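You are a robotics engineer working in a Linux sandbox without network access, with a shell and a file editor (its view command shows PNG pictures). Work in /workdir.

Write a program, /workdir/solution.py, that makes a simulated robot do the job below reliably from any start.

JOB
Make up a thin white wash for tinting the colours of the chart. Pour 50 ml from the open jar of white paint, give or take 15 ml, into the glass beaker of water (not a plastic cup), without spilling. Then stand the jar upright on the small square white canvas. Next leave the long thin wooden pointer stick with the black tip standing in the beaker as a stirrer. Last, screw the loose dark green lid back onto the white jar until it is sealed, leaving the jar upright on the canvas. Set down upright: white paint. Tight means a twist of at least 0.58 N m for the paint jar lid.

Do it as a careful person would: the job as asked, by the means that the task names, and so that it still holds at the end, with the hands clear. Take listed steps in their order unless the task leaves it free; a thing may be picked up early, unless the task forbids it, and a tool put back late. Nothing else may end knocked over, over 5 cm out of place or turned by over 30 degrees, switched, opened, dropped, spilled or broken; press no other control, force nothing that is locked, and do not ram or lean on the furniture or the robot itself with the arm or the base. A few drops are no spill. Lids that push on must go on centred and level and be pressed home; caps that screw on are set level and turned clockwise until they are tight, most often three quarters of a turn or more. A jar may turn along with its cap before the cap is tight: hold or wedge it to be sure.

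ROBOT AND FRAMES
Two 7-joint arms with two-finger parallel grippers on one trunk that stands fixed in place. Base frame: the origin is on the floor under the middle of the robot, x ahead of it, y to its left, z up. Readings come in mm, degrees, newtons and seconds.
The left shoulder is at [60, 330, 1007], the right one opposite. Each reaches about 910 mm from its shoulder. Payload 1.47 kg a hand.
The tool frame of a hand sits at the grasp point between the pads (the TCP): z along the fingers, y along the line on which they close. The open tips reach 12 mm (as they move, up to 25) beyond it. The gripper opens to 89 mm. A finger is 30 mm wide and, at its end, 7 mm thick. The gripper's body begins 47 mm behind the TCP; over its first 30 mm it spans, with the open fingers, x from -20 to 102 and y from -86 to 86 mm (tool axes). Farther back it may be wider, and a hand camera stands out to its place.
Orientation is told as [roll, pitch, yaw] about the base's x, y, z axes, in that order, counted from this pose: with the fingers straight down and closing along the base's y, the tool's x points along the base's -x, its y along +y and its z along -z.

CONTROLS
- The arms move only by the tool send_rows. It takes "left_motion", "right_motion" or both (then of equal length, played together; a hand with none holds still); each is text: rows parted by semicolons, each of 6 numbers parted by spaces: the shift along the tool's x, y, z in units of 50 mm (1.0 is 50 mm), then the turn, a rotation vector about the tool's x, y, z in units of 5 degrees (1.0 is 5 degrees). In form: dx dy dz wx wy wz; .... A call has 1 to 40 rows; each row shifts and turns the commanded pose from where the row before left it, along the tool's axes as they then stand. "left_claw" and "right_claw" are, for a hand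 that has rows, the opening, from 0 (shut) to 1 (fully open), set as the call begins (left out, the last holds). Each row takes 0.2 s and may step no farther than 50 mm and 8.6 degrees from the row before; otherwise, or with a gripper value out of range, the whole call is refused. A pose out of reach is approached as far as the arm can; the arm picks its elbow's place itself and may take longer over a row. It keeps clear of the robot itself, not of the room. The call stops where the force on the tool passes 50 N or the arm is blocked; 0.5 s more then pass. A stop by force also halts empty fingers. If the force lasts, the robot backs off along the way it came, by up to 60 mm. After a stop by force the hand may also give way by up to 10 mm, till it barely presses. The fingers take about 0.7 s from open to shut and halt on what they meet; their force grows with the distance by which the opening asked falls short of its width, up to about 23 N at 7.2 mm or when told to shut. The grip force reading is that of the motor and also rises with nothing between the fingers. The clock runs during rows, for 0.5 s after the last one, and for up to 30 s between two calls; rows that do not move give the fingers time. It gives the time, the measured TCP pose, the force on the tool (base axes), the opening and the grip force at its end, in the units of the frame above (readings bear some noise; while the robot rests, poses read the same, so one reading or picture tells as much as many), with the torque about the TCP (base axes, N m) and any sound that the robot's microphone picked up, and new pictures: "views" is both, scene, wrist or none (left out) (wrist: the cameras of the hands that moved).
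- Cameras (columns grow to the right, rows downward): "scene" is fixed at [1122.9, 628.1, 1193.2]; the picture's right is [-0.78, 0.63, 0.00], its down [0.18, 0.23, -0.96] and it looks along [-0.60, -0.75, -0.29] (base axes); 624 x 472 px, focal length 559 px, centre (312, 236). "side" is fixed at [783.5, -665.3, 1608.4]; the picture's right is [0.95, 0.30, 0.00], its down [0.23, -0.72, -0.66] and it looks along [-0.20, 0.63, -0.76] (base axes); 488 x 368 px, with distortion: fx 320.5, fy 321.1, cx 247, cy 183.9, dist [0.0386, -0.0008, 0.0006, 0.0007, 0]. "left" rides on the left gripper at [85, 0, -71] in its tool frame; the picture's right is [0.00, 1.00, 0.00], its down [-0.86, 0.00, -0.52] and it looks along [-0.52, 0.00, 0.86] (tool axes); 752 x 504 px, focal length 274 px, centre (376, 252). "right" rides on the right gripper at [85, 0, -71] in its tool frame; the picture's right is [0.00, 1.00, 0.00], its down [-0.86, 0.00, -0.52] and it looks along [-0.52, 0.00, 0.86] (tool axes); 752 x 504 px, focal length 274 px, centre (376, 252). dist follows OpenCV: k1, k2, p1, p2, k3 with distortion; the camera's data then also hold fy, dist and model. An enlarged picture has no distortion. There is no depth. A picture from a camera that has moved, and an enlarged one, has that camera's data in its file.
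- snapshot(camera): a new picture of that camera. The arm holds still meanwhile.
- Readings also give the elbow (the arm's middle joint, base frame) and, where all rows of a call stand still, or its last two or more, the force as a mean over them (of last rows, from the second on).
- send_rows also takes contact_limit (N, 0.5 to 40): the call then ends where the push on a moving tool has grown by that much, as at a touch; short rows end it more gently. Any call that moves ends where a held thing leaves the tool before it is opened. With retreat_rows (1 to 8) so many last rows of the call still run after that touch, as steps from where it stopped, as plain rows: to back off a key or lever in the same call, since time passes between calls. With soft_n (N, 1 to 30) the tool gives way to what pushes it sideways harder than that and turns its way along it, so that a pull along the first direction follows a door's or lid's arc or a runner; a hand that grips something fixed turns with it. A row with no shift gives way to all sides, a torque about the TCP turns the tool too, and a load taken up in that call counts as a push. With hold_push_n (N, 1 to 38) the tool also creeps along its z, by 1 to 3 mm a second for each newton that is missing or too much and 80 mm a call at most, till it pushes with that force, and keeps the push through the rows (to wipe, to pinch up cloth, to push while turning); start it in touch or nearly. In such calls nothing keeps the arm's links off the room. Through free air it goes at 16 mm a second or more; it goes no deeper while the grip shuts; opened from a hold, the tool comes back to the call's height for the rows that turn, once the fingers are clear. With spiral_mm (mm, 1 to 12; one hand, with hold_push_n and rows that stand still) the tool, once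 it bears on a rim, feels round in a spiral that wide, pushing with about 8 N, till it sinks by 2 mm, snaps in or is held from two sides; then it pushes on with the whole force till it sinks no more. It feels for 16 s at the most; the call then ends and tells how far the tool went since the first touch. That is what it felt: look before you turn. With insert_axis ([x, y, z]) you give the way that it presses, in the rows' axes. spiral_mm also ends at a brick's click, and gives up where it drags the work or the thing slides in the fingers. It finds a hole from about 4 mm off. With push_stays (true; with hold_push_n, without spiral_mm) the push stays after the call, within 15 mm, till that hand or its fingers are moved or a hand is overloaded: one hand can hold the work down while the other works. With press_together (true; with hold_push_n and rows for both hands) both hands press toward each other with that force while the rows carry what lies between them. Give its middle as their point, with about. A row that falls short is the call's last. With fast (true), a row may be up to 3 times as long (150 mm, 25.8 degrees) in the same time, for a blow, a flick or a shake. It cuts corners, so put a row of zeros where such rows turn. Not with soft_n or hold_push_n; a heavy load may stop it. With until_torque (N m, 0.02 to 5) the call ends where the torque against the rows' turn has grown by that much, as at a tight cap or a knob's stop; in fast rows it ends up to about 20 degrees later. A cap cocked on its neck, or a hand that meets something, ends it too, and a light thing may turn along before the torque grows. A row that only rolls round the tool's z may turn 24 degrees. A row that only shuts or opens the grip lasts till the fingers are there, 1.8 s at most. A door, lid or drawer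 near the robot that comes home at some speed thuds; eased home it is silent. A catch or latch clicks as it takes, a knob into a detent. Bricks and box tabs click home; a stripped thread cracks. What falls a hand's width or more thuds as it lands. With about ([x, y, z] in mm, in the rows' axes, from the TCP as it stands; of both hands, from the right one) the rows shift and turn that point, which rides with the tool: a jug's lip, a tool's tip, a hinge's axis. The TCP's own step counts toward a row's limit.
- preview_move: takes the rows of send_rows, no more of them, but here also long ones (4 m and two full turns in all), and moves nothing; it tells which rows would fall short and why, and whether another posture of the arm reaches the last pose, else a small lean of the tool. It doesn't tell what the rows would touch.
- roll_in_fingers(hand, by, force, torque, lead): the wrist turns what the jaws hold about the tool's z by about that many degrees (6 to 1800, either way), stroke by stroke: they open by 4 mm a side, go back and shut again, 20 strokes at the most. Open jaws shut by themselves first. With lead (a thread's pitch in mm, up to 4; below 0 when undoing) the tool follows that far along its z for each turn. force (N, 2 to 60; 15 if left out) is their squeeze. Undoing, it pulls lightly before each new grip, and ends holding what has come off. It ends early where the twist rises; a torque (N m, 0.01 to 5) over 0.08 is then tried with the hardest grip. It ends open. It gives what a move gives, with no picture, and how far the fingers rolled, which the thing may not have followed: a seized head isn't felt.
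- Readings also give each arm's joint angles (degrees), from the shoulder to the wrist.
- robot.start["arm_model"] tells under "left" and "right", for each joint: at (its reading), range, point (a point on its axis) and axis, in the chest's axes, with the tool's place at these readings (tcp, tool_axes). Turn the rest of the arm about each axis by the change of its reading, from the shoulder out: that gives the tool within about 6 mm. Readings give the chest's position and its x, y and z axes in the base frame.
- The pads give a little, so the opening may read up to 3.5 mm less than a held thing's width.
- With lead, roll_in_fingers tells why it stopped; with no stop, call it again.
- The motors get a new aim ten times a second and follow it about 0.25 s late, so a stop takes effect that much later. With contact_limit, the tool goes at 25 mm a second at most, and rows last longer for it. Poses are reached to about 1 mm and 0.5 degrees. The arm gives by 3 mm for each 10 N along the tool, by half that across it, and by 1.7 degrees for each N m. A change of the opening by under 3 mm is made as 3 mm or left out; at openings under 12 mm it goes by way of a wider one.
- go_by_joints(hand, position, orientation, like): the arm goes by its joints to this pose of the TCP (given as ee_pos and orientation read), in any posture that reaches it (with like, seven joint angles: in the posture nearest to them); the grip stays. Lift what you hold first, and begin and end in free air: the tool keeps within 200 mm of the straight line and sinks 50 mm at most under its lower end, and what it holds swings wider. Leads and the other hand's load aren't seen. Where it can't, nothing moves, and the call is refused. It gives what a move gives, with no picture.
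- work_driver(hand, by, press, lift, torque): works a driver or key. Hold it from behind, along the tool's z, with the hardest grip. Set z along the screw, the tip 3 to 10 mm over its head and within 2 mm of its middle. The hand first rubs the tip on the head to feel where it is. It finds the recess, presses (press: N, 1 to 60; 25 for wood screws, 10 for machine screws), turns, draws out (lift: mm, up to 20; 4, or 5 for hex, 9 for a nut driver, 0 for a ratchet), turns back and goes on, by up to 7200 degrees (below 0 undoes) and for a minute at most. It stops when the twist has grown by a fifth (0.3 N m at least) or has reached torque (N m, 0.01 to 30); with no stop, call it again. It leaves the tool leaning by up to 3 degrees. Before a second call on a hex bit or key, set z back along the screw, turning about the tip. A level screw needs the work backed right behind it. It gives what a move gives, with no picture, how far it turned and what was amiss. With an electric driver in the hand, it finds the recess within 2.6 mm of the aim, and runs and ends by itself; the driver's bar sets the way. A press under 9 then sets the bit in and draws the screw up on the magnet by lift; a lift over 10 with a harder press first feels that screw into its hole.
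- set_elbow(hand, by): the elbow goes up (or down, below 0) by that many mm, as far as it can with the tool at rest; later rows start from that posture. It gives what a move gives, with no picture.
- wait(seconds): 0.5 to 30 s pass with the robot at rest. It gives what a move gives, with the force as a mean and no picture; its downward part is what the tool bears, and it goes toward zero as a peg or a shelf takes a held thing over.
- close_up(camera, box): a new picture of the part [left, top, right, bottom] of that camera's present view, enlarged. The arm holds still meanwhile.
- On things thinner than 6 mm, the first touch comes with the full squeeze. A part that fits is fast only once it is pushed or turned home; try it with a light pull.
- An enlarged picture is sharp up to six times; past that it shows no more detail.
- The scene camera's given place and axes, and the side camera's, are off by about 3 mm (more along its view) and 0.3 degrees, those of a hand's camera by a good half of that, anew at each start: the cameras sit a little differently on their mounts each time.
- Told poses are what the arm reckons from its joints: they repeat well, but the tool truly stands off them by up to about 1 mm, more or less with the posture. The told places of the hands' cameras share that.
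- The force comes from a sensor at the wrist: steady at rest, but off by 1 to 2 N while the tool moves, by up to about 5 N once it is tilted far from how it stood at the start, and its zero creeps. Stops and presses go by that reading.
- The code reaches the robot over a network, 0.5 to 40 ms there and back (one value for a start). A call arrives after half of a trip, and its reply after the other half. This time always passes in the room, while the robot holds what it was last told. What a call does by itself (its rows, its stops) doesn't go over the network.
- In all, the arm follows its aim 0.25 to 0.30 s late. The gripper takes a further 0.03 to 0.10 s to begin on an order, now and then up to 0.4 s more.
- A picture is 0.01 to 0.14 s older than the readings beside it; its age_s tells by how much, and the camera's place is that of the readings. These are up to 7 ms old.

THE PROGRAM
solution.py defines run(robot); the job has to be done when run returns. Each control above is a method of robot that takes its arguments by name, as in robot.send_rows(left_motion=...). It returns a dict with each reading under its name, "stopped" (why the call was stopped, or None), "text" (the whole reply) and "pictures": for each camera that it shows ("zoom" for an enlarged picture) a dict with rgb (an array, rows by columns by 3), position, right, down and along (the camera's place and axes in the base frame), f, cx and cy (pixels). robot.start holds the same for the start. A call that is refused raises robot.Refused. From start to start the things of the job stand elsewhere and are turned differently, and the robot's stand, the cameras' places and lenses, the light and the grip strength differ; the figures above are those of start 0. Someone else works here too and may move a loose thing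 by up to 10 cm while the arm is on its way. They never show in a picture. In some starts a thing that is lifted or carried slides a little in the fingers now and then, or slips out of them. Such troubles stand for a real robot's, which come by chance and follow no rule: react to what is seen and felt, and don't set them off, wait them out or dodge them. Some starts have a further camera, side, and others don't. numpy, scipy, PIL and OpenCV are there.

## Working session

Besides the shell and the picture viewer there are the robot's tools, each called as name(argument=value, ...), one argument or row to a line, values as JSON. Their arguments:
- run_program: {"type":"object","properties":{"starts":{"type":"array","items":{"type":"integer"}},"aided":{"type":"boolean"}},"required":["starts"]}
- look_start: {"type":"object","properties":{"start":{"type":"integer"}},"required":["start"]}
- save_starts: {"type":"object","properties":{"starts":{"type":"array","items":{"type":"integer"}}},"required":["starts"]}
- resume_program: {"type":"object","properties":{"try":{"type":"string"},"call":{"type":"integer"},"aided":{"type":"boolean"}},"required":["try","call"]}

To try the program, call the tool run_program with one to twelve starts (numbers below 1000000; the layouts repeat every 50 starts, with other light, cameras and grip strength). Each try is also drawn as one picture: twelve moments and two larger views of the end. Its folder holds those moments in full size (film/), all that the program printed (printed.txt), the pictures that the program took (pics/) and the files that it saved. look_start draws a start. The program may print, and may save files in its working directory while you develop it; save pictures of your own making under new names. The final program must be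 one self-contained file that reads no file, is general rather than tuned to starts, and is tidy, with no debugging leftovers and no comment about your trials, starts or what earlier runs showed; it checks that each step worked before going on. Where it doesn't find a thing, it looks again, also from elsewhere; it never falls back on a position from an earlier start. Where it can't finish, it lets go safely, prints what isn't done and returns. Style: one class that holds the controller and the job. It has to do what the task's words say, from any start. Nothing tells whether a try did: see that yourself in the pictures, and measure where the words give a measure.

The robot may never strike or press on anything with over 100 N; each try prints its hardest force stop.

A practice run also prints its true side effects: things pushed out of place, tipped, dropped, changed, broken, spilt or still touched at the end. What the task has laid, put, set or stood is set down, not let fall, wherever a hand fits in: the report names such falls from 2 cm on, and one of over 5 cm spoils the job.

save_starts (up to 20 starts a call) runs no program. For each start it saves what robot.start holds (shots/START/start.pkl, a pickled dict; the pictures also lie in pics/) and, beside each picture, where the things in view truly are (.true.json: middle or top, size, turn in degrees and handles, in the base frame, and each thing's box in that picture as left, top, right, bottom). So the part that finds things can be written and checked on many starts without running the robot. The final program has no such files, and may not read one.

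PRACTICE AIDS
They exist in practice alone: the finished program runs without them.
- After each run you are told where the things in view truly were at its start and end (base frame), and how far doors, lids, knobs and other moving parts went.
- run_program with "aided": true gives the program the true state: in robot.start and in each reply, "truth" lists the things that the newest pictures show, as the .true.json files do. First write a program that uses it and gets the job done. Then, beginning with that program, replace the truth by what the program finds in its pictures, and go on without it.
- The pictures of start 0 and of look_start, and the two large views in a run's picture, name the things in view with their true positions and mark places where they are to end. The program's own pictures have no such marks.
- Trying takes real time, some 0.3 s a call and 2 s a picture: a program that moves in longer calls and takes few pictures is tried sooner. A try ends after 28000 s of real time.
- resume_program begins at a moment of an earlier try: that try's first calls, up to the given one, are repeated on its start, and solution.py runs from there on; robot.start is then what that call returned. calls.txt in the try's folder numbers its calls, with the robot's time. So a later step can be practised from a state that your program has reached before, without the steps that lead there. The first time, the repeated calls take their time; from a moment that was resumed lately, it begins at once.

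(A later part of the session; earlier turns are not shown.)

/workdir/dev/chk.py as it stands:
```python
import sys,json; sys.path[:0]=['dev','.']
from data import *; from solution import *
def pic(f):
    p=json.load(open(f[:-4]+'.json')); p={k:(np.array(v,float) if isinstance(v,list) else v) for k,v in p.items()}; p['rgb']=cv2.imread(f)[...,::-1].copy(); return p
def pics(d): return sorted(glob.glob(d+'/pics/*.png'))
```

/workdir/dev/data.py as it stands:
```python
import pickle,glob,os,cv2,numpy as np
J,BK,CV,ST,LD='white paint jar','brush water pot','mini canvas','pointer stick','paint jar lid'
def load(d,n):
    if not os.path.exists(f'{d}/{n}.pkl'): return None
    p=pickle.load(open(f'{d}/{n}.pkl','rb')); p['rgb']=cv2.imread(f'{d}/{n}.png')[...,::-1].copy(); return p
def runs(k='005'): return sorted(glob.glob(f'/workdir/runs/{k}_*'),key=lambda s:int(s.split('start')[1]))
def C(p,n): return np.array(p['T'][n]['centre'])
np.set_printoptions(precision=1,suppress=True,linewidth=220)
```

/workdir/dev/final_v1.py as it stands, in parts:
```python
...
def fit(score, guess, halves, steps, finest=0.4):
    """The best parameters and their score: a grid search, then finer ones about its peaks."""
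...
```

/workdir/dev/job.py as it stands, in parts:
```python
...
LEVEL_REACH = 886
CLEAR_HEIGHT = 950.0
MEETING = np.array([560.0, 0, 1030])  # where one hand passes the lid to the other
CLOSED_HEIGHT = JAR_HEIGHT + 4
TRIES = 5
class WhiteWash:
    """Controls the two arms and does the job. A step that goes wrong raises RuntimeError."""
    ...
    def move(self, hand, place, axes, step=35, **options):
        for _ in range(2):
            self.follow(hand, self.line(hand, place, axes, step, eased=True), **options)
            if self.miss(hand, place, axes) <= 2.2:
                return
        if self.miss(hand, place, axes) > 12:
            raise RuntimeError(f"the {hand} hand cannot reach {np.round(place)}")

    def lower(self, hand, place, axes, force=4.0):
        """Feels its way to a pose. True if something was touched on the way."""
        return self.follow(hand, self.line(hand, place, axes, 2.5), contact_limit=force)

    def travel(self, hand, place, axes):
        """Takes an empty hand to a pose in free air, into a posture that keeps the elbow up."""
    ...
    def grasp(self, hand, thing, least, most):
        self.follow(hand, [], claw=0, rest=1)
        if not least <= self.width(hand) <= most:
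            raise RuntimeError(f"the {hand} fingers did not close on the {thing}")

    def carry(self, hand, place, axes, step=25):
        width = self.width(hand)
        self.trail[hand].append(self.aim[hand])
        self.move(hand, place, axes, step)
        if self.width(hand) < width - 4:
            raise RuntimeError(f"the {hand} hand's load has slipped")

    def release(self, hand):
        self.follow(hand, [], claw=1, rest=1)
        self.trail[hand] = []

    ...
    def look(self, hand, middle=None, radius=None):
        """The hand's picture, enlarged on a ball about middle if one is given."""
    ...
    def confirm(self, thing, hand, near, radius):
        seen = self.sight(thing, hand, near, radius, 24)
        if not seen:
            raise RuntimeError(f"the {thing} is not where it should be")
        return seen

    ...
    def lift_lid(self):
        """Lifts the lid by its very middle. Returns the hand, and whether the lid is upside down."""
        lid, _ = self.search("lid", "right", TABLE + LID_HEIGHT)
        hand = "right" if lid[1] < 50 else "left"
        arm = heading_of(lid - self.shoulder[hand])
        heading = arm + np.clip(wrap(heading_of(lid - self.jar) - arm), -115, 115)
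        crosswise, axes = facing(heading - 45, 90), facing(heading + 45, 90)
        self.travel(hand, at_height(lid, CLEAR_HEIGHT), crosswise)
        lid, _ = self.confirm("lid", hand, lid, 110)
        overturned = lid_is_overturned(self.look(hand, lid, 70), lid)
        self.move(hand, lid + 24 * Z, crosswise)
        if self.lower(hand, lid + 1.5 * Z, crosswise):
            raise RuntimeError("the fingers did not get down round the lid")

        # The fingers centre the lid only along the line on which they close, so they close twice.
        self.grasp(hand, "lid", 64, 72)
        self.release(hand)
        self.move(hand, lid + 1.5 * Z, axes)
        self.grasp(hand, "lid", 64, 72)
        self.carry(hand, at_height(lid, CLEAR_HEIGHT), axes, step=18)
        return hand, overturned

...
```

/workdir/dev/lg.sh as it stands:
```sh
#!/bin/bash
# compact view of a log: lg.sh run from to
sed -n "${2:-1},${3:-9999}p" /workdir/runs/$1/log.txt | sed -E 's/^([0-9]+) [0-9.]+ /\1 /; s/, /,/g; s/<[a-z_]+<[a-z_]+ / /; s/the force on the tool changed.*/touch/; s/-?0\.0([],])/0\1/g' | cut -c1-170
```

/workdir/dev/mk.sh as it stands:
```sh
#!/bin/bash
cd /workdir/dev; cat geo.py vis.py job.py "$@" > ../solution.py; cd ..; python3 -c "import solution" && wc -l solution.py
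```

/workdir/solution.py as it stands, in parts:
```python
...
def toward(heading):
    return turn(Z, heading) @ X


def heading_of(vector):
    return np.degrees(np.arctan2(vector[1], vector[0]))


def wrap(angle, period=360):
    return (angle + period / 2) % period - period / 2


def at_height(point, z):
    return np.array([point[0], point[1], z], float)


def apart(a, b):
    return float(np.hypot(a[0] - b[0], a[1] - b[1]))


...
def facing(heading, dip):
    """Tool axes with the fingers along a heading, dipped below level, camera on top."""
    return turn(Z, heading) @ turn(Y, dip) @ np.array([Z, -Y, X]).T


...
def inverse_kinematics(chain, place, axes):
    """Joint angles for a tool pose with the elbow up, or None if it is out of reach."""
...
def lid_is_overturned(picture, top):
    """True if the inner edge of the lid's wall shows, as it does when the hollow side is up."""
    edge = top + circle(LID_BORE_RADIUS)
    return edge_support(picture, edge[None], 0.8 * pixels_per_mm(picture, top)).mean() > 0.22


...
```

```bash
cd /workdir; bash dev/lg.sh 013_start29 7 62 | grep -v TEXT | cut -c1-150
```

```text
5   SEE find_beaker ('#5',[700,240,760.5],200) -> ([841.0,176.0,760.5],0,0.36) 0.2s
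6   SEE find_beaker ('#6',[841.0,176.0,760.5],70) -> ([841.0,176.0,760.5],0,0.43) 0.2s
7   SEE find_jar ('#7',[640,-190,760.5],200) -> ([724.2,-95.8,760.5],78.0,0.71) 0.5s
8   SEE find_jar ('#8',[724.2,-95.8,760.5],70) -> ([720.2,-100,760.5],87.0,0.76) 0.3s
9 travel R [621.3,-94.7,929.1] h-3/d24 j [42,30,0,123,60,-49,-26] F [-0.9,0.4,-1.4] [-0.04,-0.24,-0.08] w 88.8
10   SEE find_jar ('#10',[720.2,-100,760.5],24) -> ([721.2,-99.0,760.5],0,0.83) 0.3s
11 move R [631.4,-99.2,854.8] h-0/d24 j [38,41,1,123,44,-54,-13] F [-0.9,0.5,-1.0] [-0.02,-0.19,-0.09] w 88.8
12   SEE find_jar ('#12',[721.2,-99.0,760.5],24) -> ([721.8,-99.5,760.5],84.0,0.81) 0.3s
13 move R [654.2,-99.0,844.6] h0/d24 j [37,44,0,118,43,-52,-13] F [-0.7,0.4,-1.1] [-0.01,-0.18,-0.07] w 88.8
14 move R [713.5,-100.2,818.6] h-0/d24 j [35,54,-3,104,41,-46,-14] F [-1.0,0.5,-0.9] [-0.03,-0.18,-0.1] w 88.8
15   SEE fit_held_mouth ('#15',[65.8,0,-20.6],'h0/d24') -> ([66.3,-1.0,-20.2],0.64) 0.2s
17 grasp R [713.2,-99.8,818.8] h0/d24 j [35,54,-3,104,41,-46,-14] F [-1.0,0.1,-1.0] [0,-0.21,-0.05] w 73.5
18 move R [713.2,-99.2,863.3] h0/d24 j [36,47,-4,106,44,-43,-18] F [-0.8,0,-3.5] [0,-0.16,-0.04] w 73.5
20   SEE fit_held_mouth ('#20',[65.8,0,-20.6],'h0/d24') -> ([65.9,-0.3,-19.8],0.7) 0.2s
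21 move R [713.0,-98.0,858.8] h-15/d24 j [45,57,-8,85,82,-45,-40] F [-0.7,0.5,-3.6] [-0.04,-0.16,-0.06] w 73.5
22 lower R [712.9,-97.7,818.8] h-15/d24 j [45,62,-9,84,79,-45,-35] F [-1.0,0.8,-1.3] [-0.07,-0.12,-0.07] w 73.5
23 release R [712.9,-97.7,818.9] h-15/d24 j [45,62,-9,84,79,-45,-35] F [-1.0,0.3,-0.8] [-0.03,-0.16,-0.03] w 88.8
24 withdraw R [659.7,-83.5,843.2] h-15/d24 j [49,54,-7,96,78,-50,-31] F [-0.9,0.5,-1.2] [-0.07,-0.22,-0.06] w 88.8
25 withdraw R [624.3,-74.1,950.2] h-15/d24 j [51,37,-4,101,88,-52,-46] F [-0.8,0.6,-0.8] [-0.05,-0.15,-0.08] w 88.8
26 travel R [449.8,-330.9,1079.8] h0/d45 j [0,-49,0,158,0,26,-1] F [-0.6,0.4,-0.9] [-0.03,-0.15,-0.06] w 88.8
27   SEE find_jar ('#27',[640,-190,760.5],200) -> ([723.2,-95.8,760.5],69.0,0.71) 0.5s
28   SEE find_jar ('#28',[723.2,-95.8,760.5],70) -> ([719.2,-100.5,760.5],72.0,0.76) 0.3s
29 travel L [624.0,-70.3,929.2] h-18/d24 j [49,37,0,110,47,-39,-26] F [0.4,0.4,0.5] [-0.01,0.1,-0.06] w 88.8
30   SEE find_jar ('#30',[719.2,-100.5,760.5],24) -> ([718.2,-98.0,760.5],75.0,0.82) 0.4s
31 move L [630.8,-74.6,855.5] h-15/d24 j [49,49,0,103,47,-44,-21] F [0.3,0.2,0.5] [-0.01,0.09,-0.04] w 88.8
32   SEE find_jar ('#32',[718.2,-98.0,760.5],24) -> ([718.0,-98.2,760.5],72.0,0.79) 0.2s
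33 move L [652.6,-80.6,845.0] h-15/d24 j [49,53,-2,97,47,-42,-22] F [0.1,0.2,0.2] [-0.02,0.03,-0.03] w 88.8
34 move L [710.1,-95.6,818.4] h-15/d24 j [49,66,-7,77,51,-33,-26] F [0,0.4,0.4] [-0.01,0.06,-0.05] w 88.8
35   SEE fit_held_mouth ('#35',[65.8,0,-20.6],'h0/d24') -> ([66.6,0.8,-20.1],0.71) 0.2s
37 grasp L [709.9,-96.3,818.4] h-15/d24 j [49,66,-7,77,51,-33,-26] F [0.4,0.4,0.3] [-0.03,0.06,-0.09] w 73.5
38 move L [709.5,-96.5,948.4] h-15/d24 j [60,52,-22,78,78,-20,-47] F [0.4,0.4,-2.4] [-0.02,0.09,-0.06] w 73.5
40   SEE fit_held_mouth ('#40',[65.8,0,-20.6],'h0/d24') -> ([31.7,-1.3,-5.1],0.8) 0.1s
40 TROUBLE RuntimeError('the jar has slid too far down in the fingers') 5
40 STEP clear_hands state {'water': None,'poured': 0,'canvas_drawn': False,'jar': None,'jar_heading': None,'lid_turn': 0.0}
41 release R [450.2,-330.5,1079.8] h0/d45 j [0,-49,0,158,0,26,0] F [-0.5,0,-0.9] [0.01,-0.14,-0.03] w 88.8
42 lower L [710.1,-96.2,856.8] h-15/d24 j [50,60,-8,80,54,-31,-30] F [0.3,0.3,-0.1] [-0.04,-0.02,-0.07] w 73.5
43 release L [710.1,-96.2,856.7] h-15/d24 j [50,60,-8,80,54,-31,-30] F [0.3,0.5,0.2] [-0.03,0.05,-0.07] w 88.8
44 withdraw L [656.1,-82.0,880.6] h-15/d24 j [50,49,-4,97,50,-39,-26] F [0.5,0.4,0.3] [-0.03,0.08,-0.07] w 88.8
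45 withdraw L [621.6,-72.3,949.6] h-15/d24 j [55,36,-5,106,58,-37,-33] F [0.2,0.5,0.4] [-0.03,0.07,-0.07] w 88.8
46 travel L [469.5,250.3,1080] h-0/d45 j [14,-41,-1,153,-22,26,29] F [0.2,0.3,0.1] [-0.03,0.04,-0.02] w 88.8
46 STEP pour_paint state {'water': None,'poured': 0,'canvas_drawn': False,'jar': None,'jar_heading': None,'lid_turn': 0.0}
47   SEE find_beaker ('#47',[700,240,760.5],200) -> ([840,176.0,760.5],0,0.36) 0.2s
48   SEE find_beaker ('#48',[840,176.0,760.5],70) -> ([840,177.0,760.5],0,0.45) 0.1s
49   SEE find_jar ('#49',[640,-190,760.5],200) -> ([723.0,-94.2,760.5],75.0,0.71) 0.4s
50   SEE find_jar ('#50',[723.0,-94.2,760.5],70) -> ([718.5,-99.0,760.5],72.0,0.75) 0.2s
51 travel L [623.6,-68.8,929.5] h-18/d24 j [48,37,0,110,46,-40,-25] F [-0.1,0.1,0.4] [0,0.06,-0.03] w 88.8
52   SEE find_jar ('#52',[718.5,-99.0,760.5],24) -> ([717.5,-97.2,760.5],75.0,0.82) 0.3s
53 move L [630.7,-73.9,855.3] h-15/d24 j [49,49,0,103,47,-44,-22] F [0.4,0.6,0.3] [-0.04,0.09,-0.09] w 88.8
54   SEE find_jar ('#54',[717.5,-97.2,760.5],24) -> ([718.0,-97.0,760.5],72.0,0.78) 0.3s
55 move L [652.5,-79.5,845.1] h-15/d24 j [49,53,-2,97,47,-42,-22] F [0.2,0.4,0.3] [-0.02,0.08,-0.07] w 88.8
56 move L [709.9,-95.2,818.4] h-15/d24 j [49,66,-7,77,51,-34,-26] F [0.1,0.3,0.4] [-0.01,0.08,-0.04] w 88.8
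57   SEE fit_held_mouth ('#57',[65.8,0,-20.6],'h0/d24') -> ([66.7,-0.5,-20.4],0.7) 0.1s
59 grasp L [709.8,-95.2,818.6] h-15/d24 j [49,66,-7,77,51,-34,-26] F [0.1,0.5,0.3] [-0.02,0.05,-0.05] w 73.5
60 move L [709.5,-95.5,948.4] h-15/d24 j [60,52,-21,78,78,-21,-48] F [0.2,0.7,-2.3] [-0.03,0.1,-0.1] w 73.5
```

```bash
cd /workdir; n=$(grep -n "STEP close_jar" runs/013_start23/log.txt | head -1 | cut -d: -f1); bash dev/lg.sh 013_start23 $n $((n+40)) | cut -c1-150; python3 - <<'E'
import sys; sys.path[:0]=['dev','.']
import json
from data import *
import importlib.util
sp=importlib.util.spec_from_file_location('v1','dev/final_v1.py'); m=importlib.util.module_from_spec(sp); sp.loader.exec_module(m)
def pic(f):
    p=json.load(open(f[:-4]+'.json')); p={k:(np.array(v,float) if isinstance(v,list) else v) for k,v in p.items()}; p['rgb']=cv2.imread(f)[...,::-1].copy(); return p
print('run 012: mouth with lid in hand', m.fit(m.partial(m.mouth_support,pic('runs/012_start23/pics/171_right.png')),np.array([652,-167,902.5]),(16,16,8),(2,2,2),.25))
E
```

```text
122 STEP close_jar state {'water': 40.75,'poured': 50.85,'canvas_drawn': False,'jar': [648.5,-165.8,776.0],'jar_heading': -31.05,'lid_turn': 0.0}
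123   SEE find_lid ('#123',[648.5,-165.8,906.5],60) -> ([632.0,-108.8,906.5],0,0.19) 0.2s
124   SEE find_jar ('#124',[640,-190,776.0],200) -> ([651.8,-163.5,776.0],57.0,0.74) 0.4s
125   SEE find_jar ('#125',[651.8,-163.5,776.0],70) -> ([648.8,-165.8,776.0],57.0,0.81) 0.3s
126   SEE find_lid ('#126',[640,-190,781.5],200) -> ([540.2,-150,781.5],0,0.62) 0.3s
127   SEE find_lid ('#127',[540.2,-150,781.5],70) -> ([540.5,-149.8,781.5],0,0.63) 0.1s
128 travel R [540.3,-149.0,949.9] h91/d90 j [18,9,3,108,0,62,-70] F [0.4,0.3,-0.1] [-0.04,0.08,0.02] w 88.8
129   SEE find_lid ('#129',[540.5,-149.8,781.5],24) -> ([541.8,-150.2,781.5],0,0.52) 0.1s
130   SEE lid_is_overturned ('#130',[541.8,-150.2,781.5]) -> False 0.0s
131 move R [540.8,-150.3,805.3] h90/d90 j [21,21,0,118,0,41,-70] F [0.5,-0.2,-0.2] [0.02,0.11,0.01] w 88.8
132 lower R [542.7,-149.6,786.7] h91/d90 j [21,24,0,118,0,38,-70] F [-0.1,0.4,1.7] [0.05,0.01,0.05] w 88.8
132   TEXT ["stopped in row 9 (right hand): touch
132 TROUBLE RuntimeError('the fingers did not get down round the lid') 5
132 STEP clear_hands state {'water': 40.75,'poured': 50.85,'canvas_drawn': False,'jar': [648.8,-165.8,776.0],'jar_heading': -31.05,'lid_turn': 0.0}
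133 release L [469.8,250.2,1079.7] h-0/d45 j [14,-41,-1,153,-23,26,30] F [0.1,0,0.5] [0.02,0.07,-0.02] w 88.8
134 release R [542.4,-150.1,786.7] h91/d90 j [21,24,0,118,0,38,-70] F [1.7,1.0,1.9] [0.07,-0.02,0.05] w 88.8
135 withdraw R [541.4,-150.2,846.2] h90/d90 j [20,17,0,117,0,46,-70] F [0.4,-0.2,-0.3] [0.02,0.06,0.01] w 88.8
136 withdraw R [542.1,-150.3,949.3] h90/d90 j [20,9,1,109,0,62,-70] F [0.8,0,-0.5] [-0.01,0.11,0.01] w 88.8
137 travel R [450.1,-329.9,1079.9] h-0/d45 j [0,-49,0,158,0,26,0] F [1.9,1.0,0.6] [-0.11,0.25,-0.1] w 88.8
137 STEP close_jar state {'water': 40.75,'poured': 50.85,'canvas_drawn': False,'jar': [648.8,-165.8,776.0],'jar_heading': -31.05,'lid_turn': 0.0}
138   SEE find_lid ('#138',[648.8,-165.8,906.5],60) -> ([587.5,-135.5,906.5],0,0.22) 0.1s
139   SEE find_jar ('#139',[640,-190,776.0],200) -> ([664.2,-168.0,776.0],60,0.76) 0.4s
140   SEE find_jar ('#140',[664.2,-168.0,776.0],70) -> ([660.8,-170,776.0],57.0,0.81) 0.2s
141   SEE find_lid ('#141',[640,-190,781.5],200) -> ([540,-150,781.5],0,0.63) 0.3s
142   SEE find_lid ('#142',[540,-150,781.5],70) -> ([540.2,-150,781.5],0,0.62) 0.1s
143 travel R [539.9,-150.4,949.9] h90/d90 j [18,9,2,109,0,62,-70] F [0.5,-0.2,-0.2] [0.03,0.07,0] w 88.8
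144   SEE find_lid ('#144',[540.2,-150,781.5],24) -> ([541.5,-150,781.5],0,0.55) 0.1s
145   SEE lid_is_overturned ('#145',[541.5,-150,781.5]) -> False 0.0s
146 move R [540.1,-150.8,805.6] h90/d90 j [21,21,-1,118,0,41,-70] F [0.7,-0.5,-0.1] [0.06,0.09,0.01] w 88.8
147 lower R [541.8,-150,783.6] h90/d90 j [21,24,0,118,0,38,-70] F [0.6,-0.3,-0.5] [0.01,0.12,0] w 88.8
148 grasp R [543.1,-149.6,785.7] h90/d90 j [21,24,0,118,0,38,-70] F [1.1,-0.2,3.1] [0,-0.04,0] w 68.1
149 release R [541.6,-149.9,783.6] h90/d90 j [21,24,0,118,0,38,-70] F [0.7,0,-0.2] [-0.01,0.1,0] w 88.8
150 move R [541.9,-149.6,783.1] h-179/d90 j [4,25,17,118,-12,38,-152] F [0.9,-0.2,-0.4] [0.02,0.14,0] w 88.8
151 grasp R [541.9,-149.6,783.1] h-179/d90 j [4,25,17,118,-12,38,-152] F [1.0,-0.2,-0.3] [0.01,0.14,0] w 68.7
152 move R [542.0,-149.9,950] h-179/d90 j [1,10,21,108,-4,62,-157] F [0.8,-0.3,-0.4] [0.04,0.12,0] w 68.7
153 move R [541.5,-150.1,949.4] h135/d90 j [4,10,18,108,-3,62,-112] F [1.2,-0.1,-0.6] [0.01,0.18,0] w 68.7
154 move R [541.6,-150.5,949.6] h89/d90 j [7,10,14,108,-2,62,-67] F [0.7,-0.3,-0.2] [0.04,0.11,0] w 68.7
155 move R [660.1,-231.6,949.6] h89/d90 j [2,28,10,82,-5,70,-77] F [0.6,0,-0.4] [0,0.08,0] w 68.7
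156   SEE fit lid_support [1.0,-0.8,3.0] 0.52
156   SEE fit mouth_support [2.8,0.5,-0.8] 0.56
157 move R [662.4,-168.3,950.5] h90/d90 j [7,32,11,76,-6,73,-71] F [0.7,-0.2,-0.6] [0.02,0.1,0] w 68.7
run 012: mouth with lid in hand (array([ 664.2, -170. ,  901.5]), 0.6285234093666077)
```

```bash
cd /workdir; python3 - <<'E'
p='dev/job.py'; s=open(p).read()
def rep(a,b):
    global s
    assert s.count(a)==1,(a,s.count(a)); s=s.replace(a,b)
rep('''        arm = heading_of(lid - self.shoulder[hand])
        heading = arm + np.clip(wrap(heading_of(lid - self.jar) - arm), -115, 115)
        crosswise, axes = facing(heading - 45, 90), facing(heading + 45, 90)
        self.travel(hand, at_height(lid, CLEAR_HEIGHT), crosswise)
        lid, _ = self.confirm("lid", hand, lid, 110)
        overturned = lid_is_overturned(self.look(hand, lid, 70), lid)
        self.move(hand, lid + 24 * Z, crosswise)
        if self.lower(hand, lid + 1.5 * Z, crosswise):
            raise RuntimeError("the fingers did not get down round the lid")

        # The fingers centre the lid only along the line on which they close, so they close twice.
        self.grasp(hand, "lid", 64, 72)
        self.release(hand)
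        self.move(hand, lid + 1.5 * Z, axes)
        self.grasp(hand, "lid", 64, 72)
        self.carry(hand, at_height(lid, CLEAR_HEIGHT), axes, step=18)
''','''        arm, away = heading_of(lid - self.shoulder[hand]), heading_of(lid - self.jar)
        swing = np.clip(wrap(away - arm), -155, 155)  # the gripper's narrow side is toward the jar
        axes, crosswise = facing(arm + swing, 90), facing(arm + swing - np.copysign(90, swing), 90)
        self.travel(hand, at_height(lid, CLEAR_HEIGHT), axes)
        lid, _ = self.confirm("lid", hand, lid, 110)
        overturned = lid_is_overturned(self.look(hand, lid, 70), lid)
        self.move(hand, lid + 24 * Z, axes)
        if self.lower(hand, lid + 1.5 * Z, axes):
            raise RuntimeError("the fingers did not get down round the lid")
        self.grasp(hand, "lid", 64, 72)
        if apart(lid, self.jar) < TURNING_ROOM:
            clear = at_height(self.jar + TURNING_ROOM * toward(away), lid[2])
            for stop in (lid + 6 * Z, clear + 6 * Z, clear + 1.5 * Z):
                self.move(hand, stop, axes, step=15)
            lid = clear

        # The fingers centre the lid only along the line on which they close, so they close twice.
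        self.release(hand)
        self.move(hand, lid + 1.5 * Z, crosswise)
        self.grasp(hand, "lid", 64, 72)
        self.carry(hand, at_height(lid, CLEAR_HEIGHT), crosswise, step=18)
''')
rep('''CLEAR_HEIGHT = 950.0
''','''CLEAR_HEIGHT = 950.0
TURNING_ROOM = 150.0  # from the jar, for a hand that points down
''')
open(p,'w').write(s)
E
bash dev/mk.sh; cat > /tmp/t.py <<'E'
import sys,pickle,time; sys.path[:0]=['.','dev']
from solution import *
np.set_printoptions(precision=0,suppress=True,linewidth=200)
class R: start=pickle.load(open('shots/0/start.pkl','rb'))
w=WhiteWash(R); bad=0
for x,y in product((440,490,540,590,640),(-300,-200,-150,-100,0)):
    lid=np.array([x,y,950.]); arm=heading_of(lid-w.shoulder['right'])
    for sw in (-155,-100,0,100,155):
        j=inverse_kinematics(w.chain['right'],lid,facing(arm+sw,90))
        if j is None or abs(j[2])>5 or abs(abs(j[6])-abs(sw))>5: print(x,y,sw,j); bad+=1
print('bad',bad)
E
python3 /tmp/t.py; bash dev/mk.sh dbg.py
```

```text
1103 solution.py
bad 0
1173 solution.py
```

run_program(
  starts=[73,61,53,79,72],
)

```text
start 73: the program ran to its end; ended at 248 s after 176 calls; force stops 0; side effects: none; picture: runs/014_start73/film.png
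truly, at the start (base frame, mm): white paint jar middle [670.0, -50.0, 824.0], turned -90.0 degrees; brush water pot middle [733.0, 230.0, 809.0], turned 41.0 degrees; mini canvas middle [647.0, -162.0, 768.0], turned -82.0 degrees; pointer stick middle [606.0, 94.0, 765.0], turned 8.0 degrees; paint jar lid middle [540.0, -150.0, 771.0], turned -90.0 degrees; masking tape strip middle [486.0, 25.0, 761.0], turned -90.0 degrees; masking tape strip middle [511.0, 25.0, 761.0], turned -90.0 degrees; taped chart of green mixes middle [584.0, 191.0, 761.0], turned -90.0 degrees; masking tape strip middle [536.0, 25.0, 761.0], turned -90.0 degrees
truly, at the end (base frame, mm): white paint jar middle [652.0, -166.0, 839.0], turned -129.0 degrees; brush water pot middle [733.0, 230.0, 809.0], turned 41.0 degrees; mini canvas middle [647.0, -162.0, 768.0], turned -82.0 degrees; pointer stick middle [775.0, 218.0, 880.0], turned 164.0 degrees; paint jar lid middle [652.0, -166.0, 894.0], turned 7.0 degrees; pencil middle [520.0, -380.0, 764.0], turned -84.0 degrees; eraser middle [565.0, -370.0, 766.0], turned -102.0 degrees; taped chart of green mixes middle [584.0, 191.0, 761.0], turned -90.0 degrees; masking tape strip middle [486.0, 25.0, 761.0], turned -90.0 degrees; masking tape strip middle [511.0, 25.0, 761.0], turned -90.0 degrees; masking tape strip middle [536.0, 25.0, 761.0], turned -90.0 degrees; masking tape strip middle [561.0, 25.0, 761.0], turned -90.0 degrees; long tape strip middle [654.0, 80.0, 761.0], turned -90.0 degrees; masking tape strip middle [586.0, 25.0, 761.0], turned -90.0 degrees; masking tape strip middle [612.0, 25.0, 761.0], turned -90.0 degrees; masking tape strip middle [637.0, 25.0, 761.0], turned -90.0 degrees
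truly, parts that move: ochre tube lid turns from 0 (shut) to 150 (open) degrees: -0 at the start, -0 to -0 on the way, -0 at the end; lemon tube lid turns from 0 (shut) to 150 (open) degrees: -0 at the start, -0 to -0 on the way, -0 at the end; magenta tube lid turns from 0 (shut) to 150 (open) degrees: 0 at the start, 0 to 0 on the way, 0 at the end; paint scale tare button slides from 0 (shut) to 2 (open) mm: -0 at the start, -0 to -0 on the way, -0 at the end
Done: about 53 ml poured, the stirrer stands, and the lid took 0.77 N m after 264 degrees.

start 61: the program ran to its end; ended at 242 s after 172 calls; force stops 0; side effects: none; picture: runs/014_start61/film.png
truly, at the start (base frame, mm): white paint jar middle [670.0, 0.0, 824.0], turned -90.0 degrees; brush water pot middle [783.0, 308.0, 809.0], turned -111.0 degrees; mini canvas middle [657.0, -173.0, 768.0], turned 153.0 degrees; pointer stick middle [606.0, 144.0, 765.0], turned 8.0 degrees; masking tape strip middle [486.0, 75.0, 761.0], turned -90.0 degrees; masking tape strip middle [511.0, 75.0, 761.0], turned -90.0 degrees; masking tape strip middle [536.0, 75.0, 761.0], turned -90.0 degrees; masking tape strip middle [561.0, 75.0, 761.0], turned -90.0 degrees; taped chart of green mixes middle [584.0, 241.0, 761.0], turned -90.0 degrees; paint jar lid middle [540.0, -100.0, 771.0], turned -90.0 degrees; masking tape strip middle [586.0, 75.0, 761.0], turned -90.0 degrees; masking tape strip middle [612.0, 75.0, 761.0], turned -90.0 degrees
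truly, at the end (base frame, mm): white paint jar middle [650.0, -176.0, 839.0], turned -123.0 degrees; brush water pot middle [783.0, 308.0, 809.0], turned -111.0 degrees; mini canvas middle [657.0, -173.0, 768.0], turned 153.0 degrees; pointer stick middle [825.0, 310.0, 881.0], turned -175.0 degrees; paint jar lid middle [650.0, -176.0, 894.0], turned 38.0 degrees; pencil middle [520.0, -330.0, 764.0], turned -84.0 degrees; eraser middle [565.0, -320.0, 766.0], turned -102.0 degrees; taped chart of green mixes middle [584.0, 241.0, 761.0], turned -90.0 degrees; masking tape strip middle [486.0, 75.0, 761.0], turned -90.0 degrees; masking tape strip middle [511.0, 75.0, 761.0], turned -90.0 degrees; masking tape strip middle [536.0, 75.0, 761.0], turned -90.0 degrees; masking tape strip middle [561.0, 75.0, 761.0], turned -90.0 degrees; masking tape strip middle [586.0, 75.0, 761.0], turned -90.0 degrees; long tape strip middle [654.0, 130.0, 761.0], turned -90.0 degrees; masking tape strip middle [612.0, 75.0, 761.0], turned -90.0 degrees; masking tape strip middle [637.0, 75.0, 761.0], turned -90.0 degrees
truly, parts that move: lemon tube lid turns from 0 (shut) to 150 (open) degrees: -0 at the start, -0 to -0 on the way, -0 at the end; ochre tube lid turns from 0 (shut) to 150 (open) degrees: -0 at the start, -0 to -0 on the way, -0 at the end; magenta tube lid turns from 0 (shut) to 150 (open) degrees: 0 at the start, 0 to 0 on the way, 0 at the end; paint scale tare button slides from 0 (shut) to 2 (open) mm: -0 at the start, -0 to -0 on the way, -0 at the end
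Done: about 49 ml poured, the stirrer stands, and the lid took 0.77 N m after 262 degrees.

start 53: the program ran to its end; ended at 270 s after 191 calls; force stops 0; side effects: none; picture: runs/014_start53/film.png
truly, at the start (base frame, mm): white paint jar middle [620.0, -50.0, 824.0], turned -90.0 degrees; brush water pot middle [678.0, 354.0, 809.0], turned 62.0 degrees; mini canvas middle [573.0, -256.0, 768.0], turned 82.0 degrees; pointer stick middle [556.0, 95.0, 765.0], turned 8.0 degrees; paint jar lid middle [490.0, -150.0, 771.0], turned -90.0 degrees; masking tape strip middle [436.0, 25.0, 761.0], turned -90.0 degrees; masking tape strip middle [461.0, 25.0, 761.0], turned -90.0 degrees; masking tape strip middle [486.0, 25.0, 761.0], turned -90.0 degrees; taped chart of green mixes middle [534.0, 191.0, 761.0], turned -90.0 degrees; masking tape strip middle [511.0, 25.0, 761.0], turned -90.0 degrees; masking tape strip middle [536.0, 25.0, 761.0], turned -90.0 degrees; masking tape strip middle [562.0, 25.0, 761.0], turned -90.0 degrees; pencil middle [470.0, -380.0, 764.0], turned -84.0 degrees; long tape strip middle [604.0, 80.0, 761.0], turned -90.0 degrees; masking tape strip middle [587.0, 25.0, 761.0], turned -90.0 degrees
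truly, at the end (base frame, mm): white paint jar middle [572.0, -257.0, 839.0], turned -134.0 degrees; brush water pot middle [678.0, 354.0, 809.0], turned 62.0 degrees; mini canvas middle [573.0, -256.0, 768.0], turned 82.0 degrees; pointer stick middle [722.0, 359.0, 880.0], turned -177.0 degrees; paint jar lid middle [572.0, -257.0, 894.0], turned 50.0 degrees; pencil middle [470.0, -380.0, 764.0], turned -84.0 degrees; eraser middle [515.0, -370.0, 766.0], turned -102.0 degrees; taped chart of green mixes middle [534.0, 191.0, 761.0], turned -90.0 degrees; long tape strip middle [604.0, 80.0, 761.0], turned -90.0 degrees; masking tape strip middle [461.0, 25.0, 761.0], turned -90.0 degrees; masking tape strip middle [486.0, 25.0, 761.0], turned -90.0 degrees; masking tape strip middle [436.0, 25.0, 761.0], turned -90.0 degrees; masking tape strip middle [511.0, 25.0, 761.0], turned -90.0 degrees; masking tape strip middle [536.0, 25.0, 761.0], turned -90.0 degrees; masking tape strip middle [562.0, 25.0, 761.0], turned -90.0 degrees; taped chart of red mixes middle [708.0, 192.0, 761.0], turned -90.0 degrees
truly, parts that move: lemon tube lid turns from 0 (shut) to 150 (open) degrees: -0 at the start, -0 to -0 on the way, -0 at the end; ochre tube lid turns from 0 (shut) to 150 (open) degrees: -0 at the start, -0 to -0 on the way, -0 at the end; magenta tube lid turns from 0 (shut) to 150 (open) degrees: 0 at the start, 0 to 0 on the way, 0 at the end; paint scale tare button slides from 0 (shut) to 2 (open) mm: -0 at the start, -0 to -0 on the way, -0 at the end
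Done: about 54 ml poured, the stirrer stands, and the lid took 0.77 N m after 260 degrees.

start 79: the program ran to its end; ended at 325 s after 223 calls; force stops 0; side effects: none; picture: runs/014_start79/film.png
truly, at the start (base frame, mm): white paint jar middle [720.0, -100.0, 824.0], turned -90.0 degrees; brush water pot middle [841.0, 172.0, 809.0], turned 88.0 degrees; mini canvas middle [704.0, -351.0, 768.0], turned -176.0 degrees; pointer stick middle [656.0, 44.0, 765.0], turned 8.0 degrees
truly, at the end (base frame, mm): white paint jar middle [685.0, -334.0, 839.0], turned -130.0 degrees; brush water pot middle [841.0, 172.0, 809.0], turned 88.0 degrees; mini canvas middle [687.0, -332.0, 768.0], turned -176.0 degrees; pointer stick middle [879.0, 194.0, 880.0], turned -152.0 degrees; paint jar lid middle [685.0, -334.0, 894.0], turned 50.0 degrees; pencil middle [570.0, -430.0, 764.0], turned -84.0 degrees; eraser middle [615.0, -420.0, 766.0], turned -102.0 degrees; taped chart of green mixes middle [634.0, 141.0, 761.0], turned -90.0 degrees; masking tape strip middle [536.0, -25.0, 761.0], turned -90.0 degrees; masking tape strip middle [561.0, -25.0, 761.0], turned -90.0 degrees; masking tape strip middle [586.0, -25.0, 761.0], turned -90.0 degrees; masking tape strip middle [611.0, -25.0, 761.0], turned -90.0 degrees
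truly, parts that move: ochre tube lid turns from 0 (shut) to 150 (open) degrees: -0 at the start, -0 to -0 on the way, -0 at the end; lemon tube lid turns from 0 (shut) to 150 (open) degrees: -0 at the start, -0 to -0 on the way, -0 at the end; magenta tube lid turns from 0 (shut) to 150 (open) degrees: 0 at the start, 0 to 0 on the way, 0 at the end; paint scale tare button slides from 0 (shut) to 2 (open) mm: -0 at the start, -0 to -0 on the way, -0 at the end
Done: about 50 ml poured, the stirrer stands, and the lid took 0.76 N m after 261 degrees.

start 72: the program ran to its end; ended at 286 s after 194 calls; force stops 0; side effects: none; picture: runs/014_start72/film.png
truly, at the start (base frame, mm): white paint jar middle [720.0, -50.0, 824.0], turned -90.0 degrees; brush water pot middle [834.0, 322.0, 809.0], turned 134.0 degrees; mini canvas middle [704.0, -314.0, 768.0], turned -101.0 degrees; pointer stick middle [656.0, 94.0, 765.0], turned 8.0 degrees; masking tape strip middle [536.0, 25.0, 761.0], turned -90.0 degrees; masking tape strip middle [561.0, 25.0, 761.0], turned -90.0 degrees; masking tape strip middle [586.0, 25.0, 761.0], turned -90.0 degrees; paint jar lid middle [590.0, -150.0, 771.0], turned -90.0 degrees; masking tape strip middle [611.0, 25.0, 761.0], turned -90.0 degrees; taped chart of green mixes middle [634.0, 191.0, 761.0], turned -90.0 degrees; masking tape strip middle [636.0, 25.0, 761.0], turned -90.0 degrees; masking tape strip middle [662.0, 25.0, 761.0], turned -90.0 degrees
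truly, at the end (base frame, mm): white paint jar middle [705.0, -321.0, 839.0], turned -130.0 degrees; brush water pot middle [834.0, 322.0, 809.0], turned 134.0 degrees; mini canvas middle [704.0, -314.0, 768.0], turned -101.0 degrees; pointer stick middle [875.0, 315.0, 881.0], turned 169.0 degrees; paint jar lid middle [705.0, -321.0, 894.0], turned 53.0 degrees; pencil middle [570.0, -380.0, 764.0], turned -84.0 degrees; eraser middle [615.0, -370.0, 766.0], turned -102.0 degrees; taped chart of green mixes middle [634.0, 191.0, 761.0], turned -90.0 degrees; masking tape strip middle [536.0, 25.0, 761.0], turned -90.0 degrees; masking tape strip middle [561.0, 25.0, 761.0], turned -90.0 degrees; masking tape strip middle [586.0, 25.0, 761.0], turned -90.0 degrees; masking tape strip middle [611.0, 25.0, 761.0], turned -90.0 degrees; masking tape strip middle [636.0, 25.0, 761.0], turned -90.0 degrees; long tape strip middle [704.0, 80.0, 761.0], turned -90.0 degrees; masking tape strip middle [662.0, 25.0, 761.0], turned -90.0 degrees; masking tape strip middle [687.0, 25.0, 761.0], turned -90.0 degrees
truly, parts that move: lemon tube lid turns from 0 (shut) to 150 (open) degrees: -0 at the start, -0 to -0 on the way, -0 at the end; ochre tube lid turns from 0 (shut) to 150 (open) degrees: -0 at the start, -0 to -0 on the way, -0 at the end; magenta tube lid turns from 0 (shut) to 150 (open) degrees: 0 at the start, 0 to 0 on the way, 0 at the end; paint scale tare button slides from 0 (shut) to 2 (open) mm: -0 at the start, -0 to -0 on the way, -0 at the end
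Done: about 53 ml poured, the stirrer stands, and the lid took 0.83 N m after 261 degrees.
```

```bash
cd /workdir; python3 dev/lv2.py 014; for s in 73 61 53; do grep -E "SEE fit mouth_support" runs/014_start$s/log.txt; done; bash dev/mk.sh; cp solution.py dev/final_v2.py; grep -c -E "imwrite|open\(|truth|pickle" solution.py
```

```text
135 181.6   SEE fit mouth_support [-1.0, -2.0, -2.2] 0.6
135 182.2   SEE fit mouth_support [3.8, 0.0, -0.2] 0.52
155 208.7   SEE fit mouth_support [0.5, 1.0, 1.2] 0.59
1103 solution.py
0Traceback (most recent call last):
  File "/workdir/dev/lv2.py", line 14, in <module>
    rim=fit_rim(b,at_height(c,TABLE)); w0=read_level(b,None,rim,28,52)
  File "/workdir/solution.py", line 1118, in g
    t=_tm.process_time(); r=f(*a,**k); _log('  SEE',f.__name__,tuple(a[:3]),'->',r,'%.1fs'%(_tm.process_time()-t)); return r
                                       ~~~~^^^^^^^^^^^^^^^^^^^^^^^^^^^^^^^^^^^^^^^^^^^^^^^^^^^^^^^^^^^^^^^^^^^^^^^
  File "/workdir/solution.py", line 1115, in _log
    w=_F[0]; print('%d %.1f'%(w.n,w.readings['t']),*[_r(x) for x in a],file=w.f,flush=True)
                              ^^^
AttributeError: 'NoneType' object has no attribute 'n'
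```

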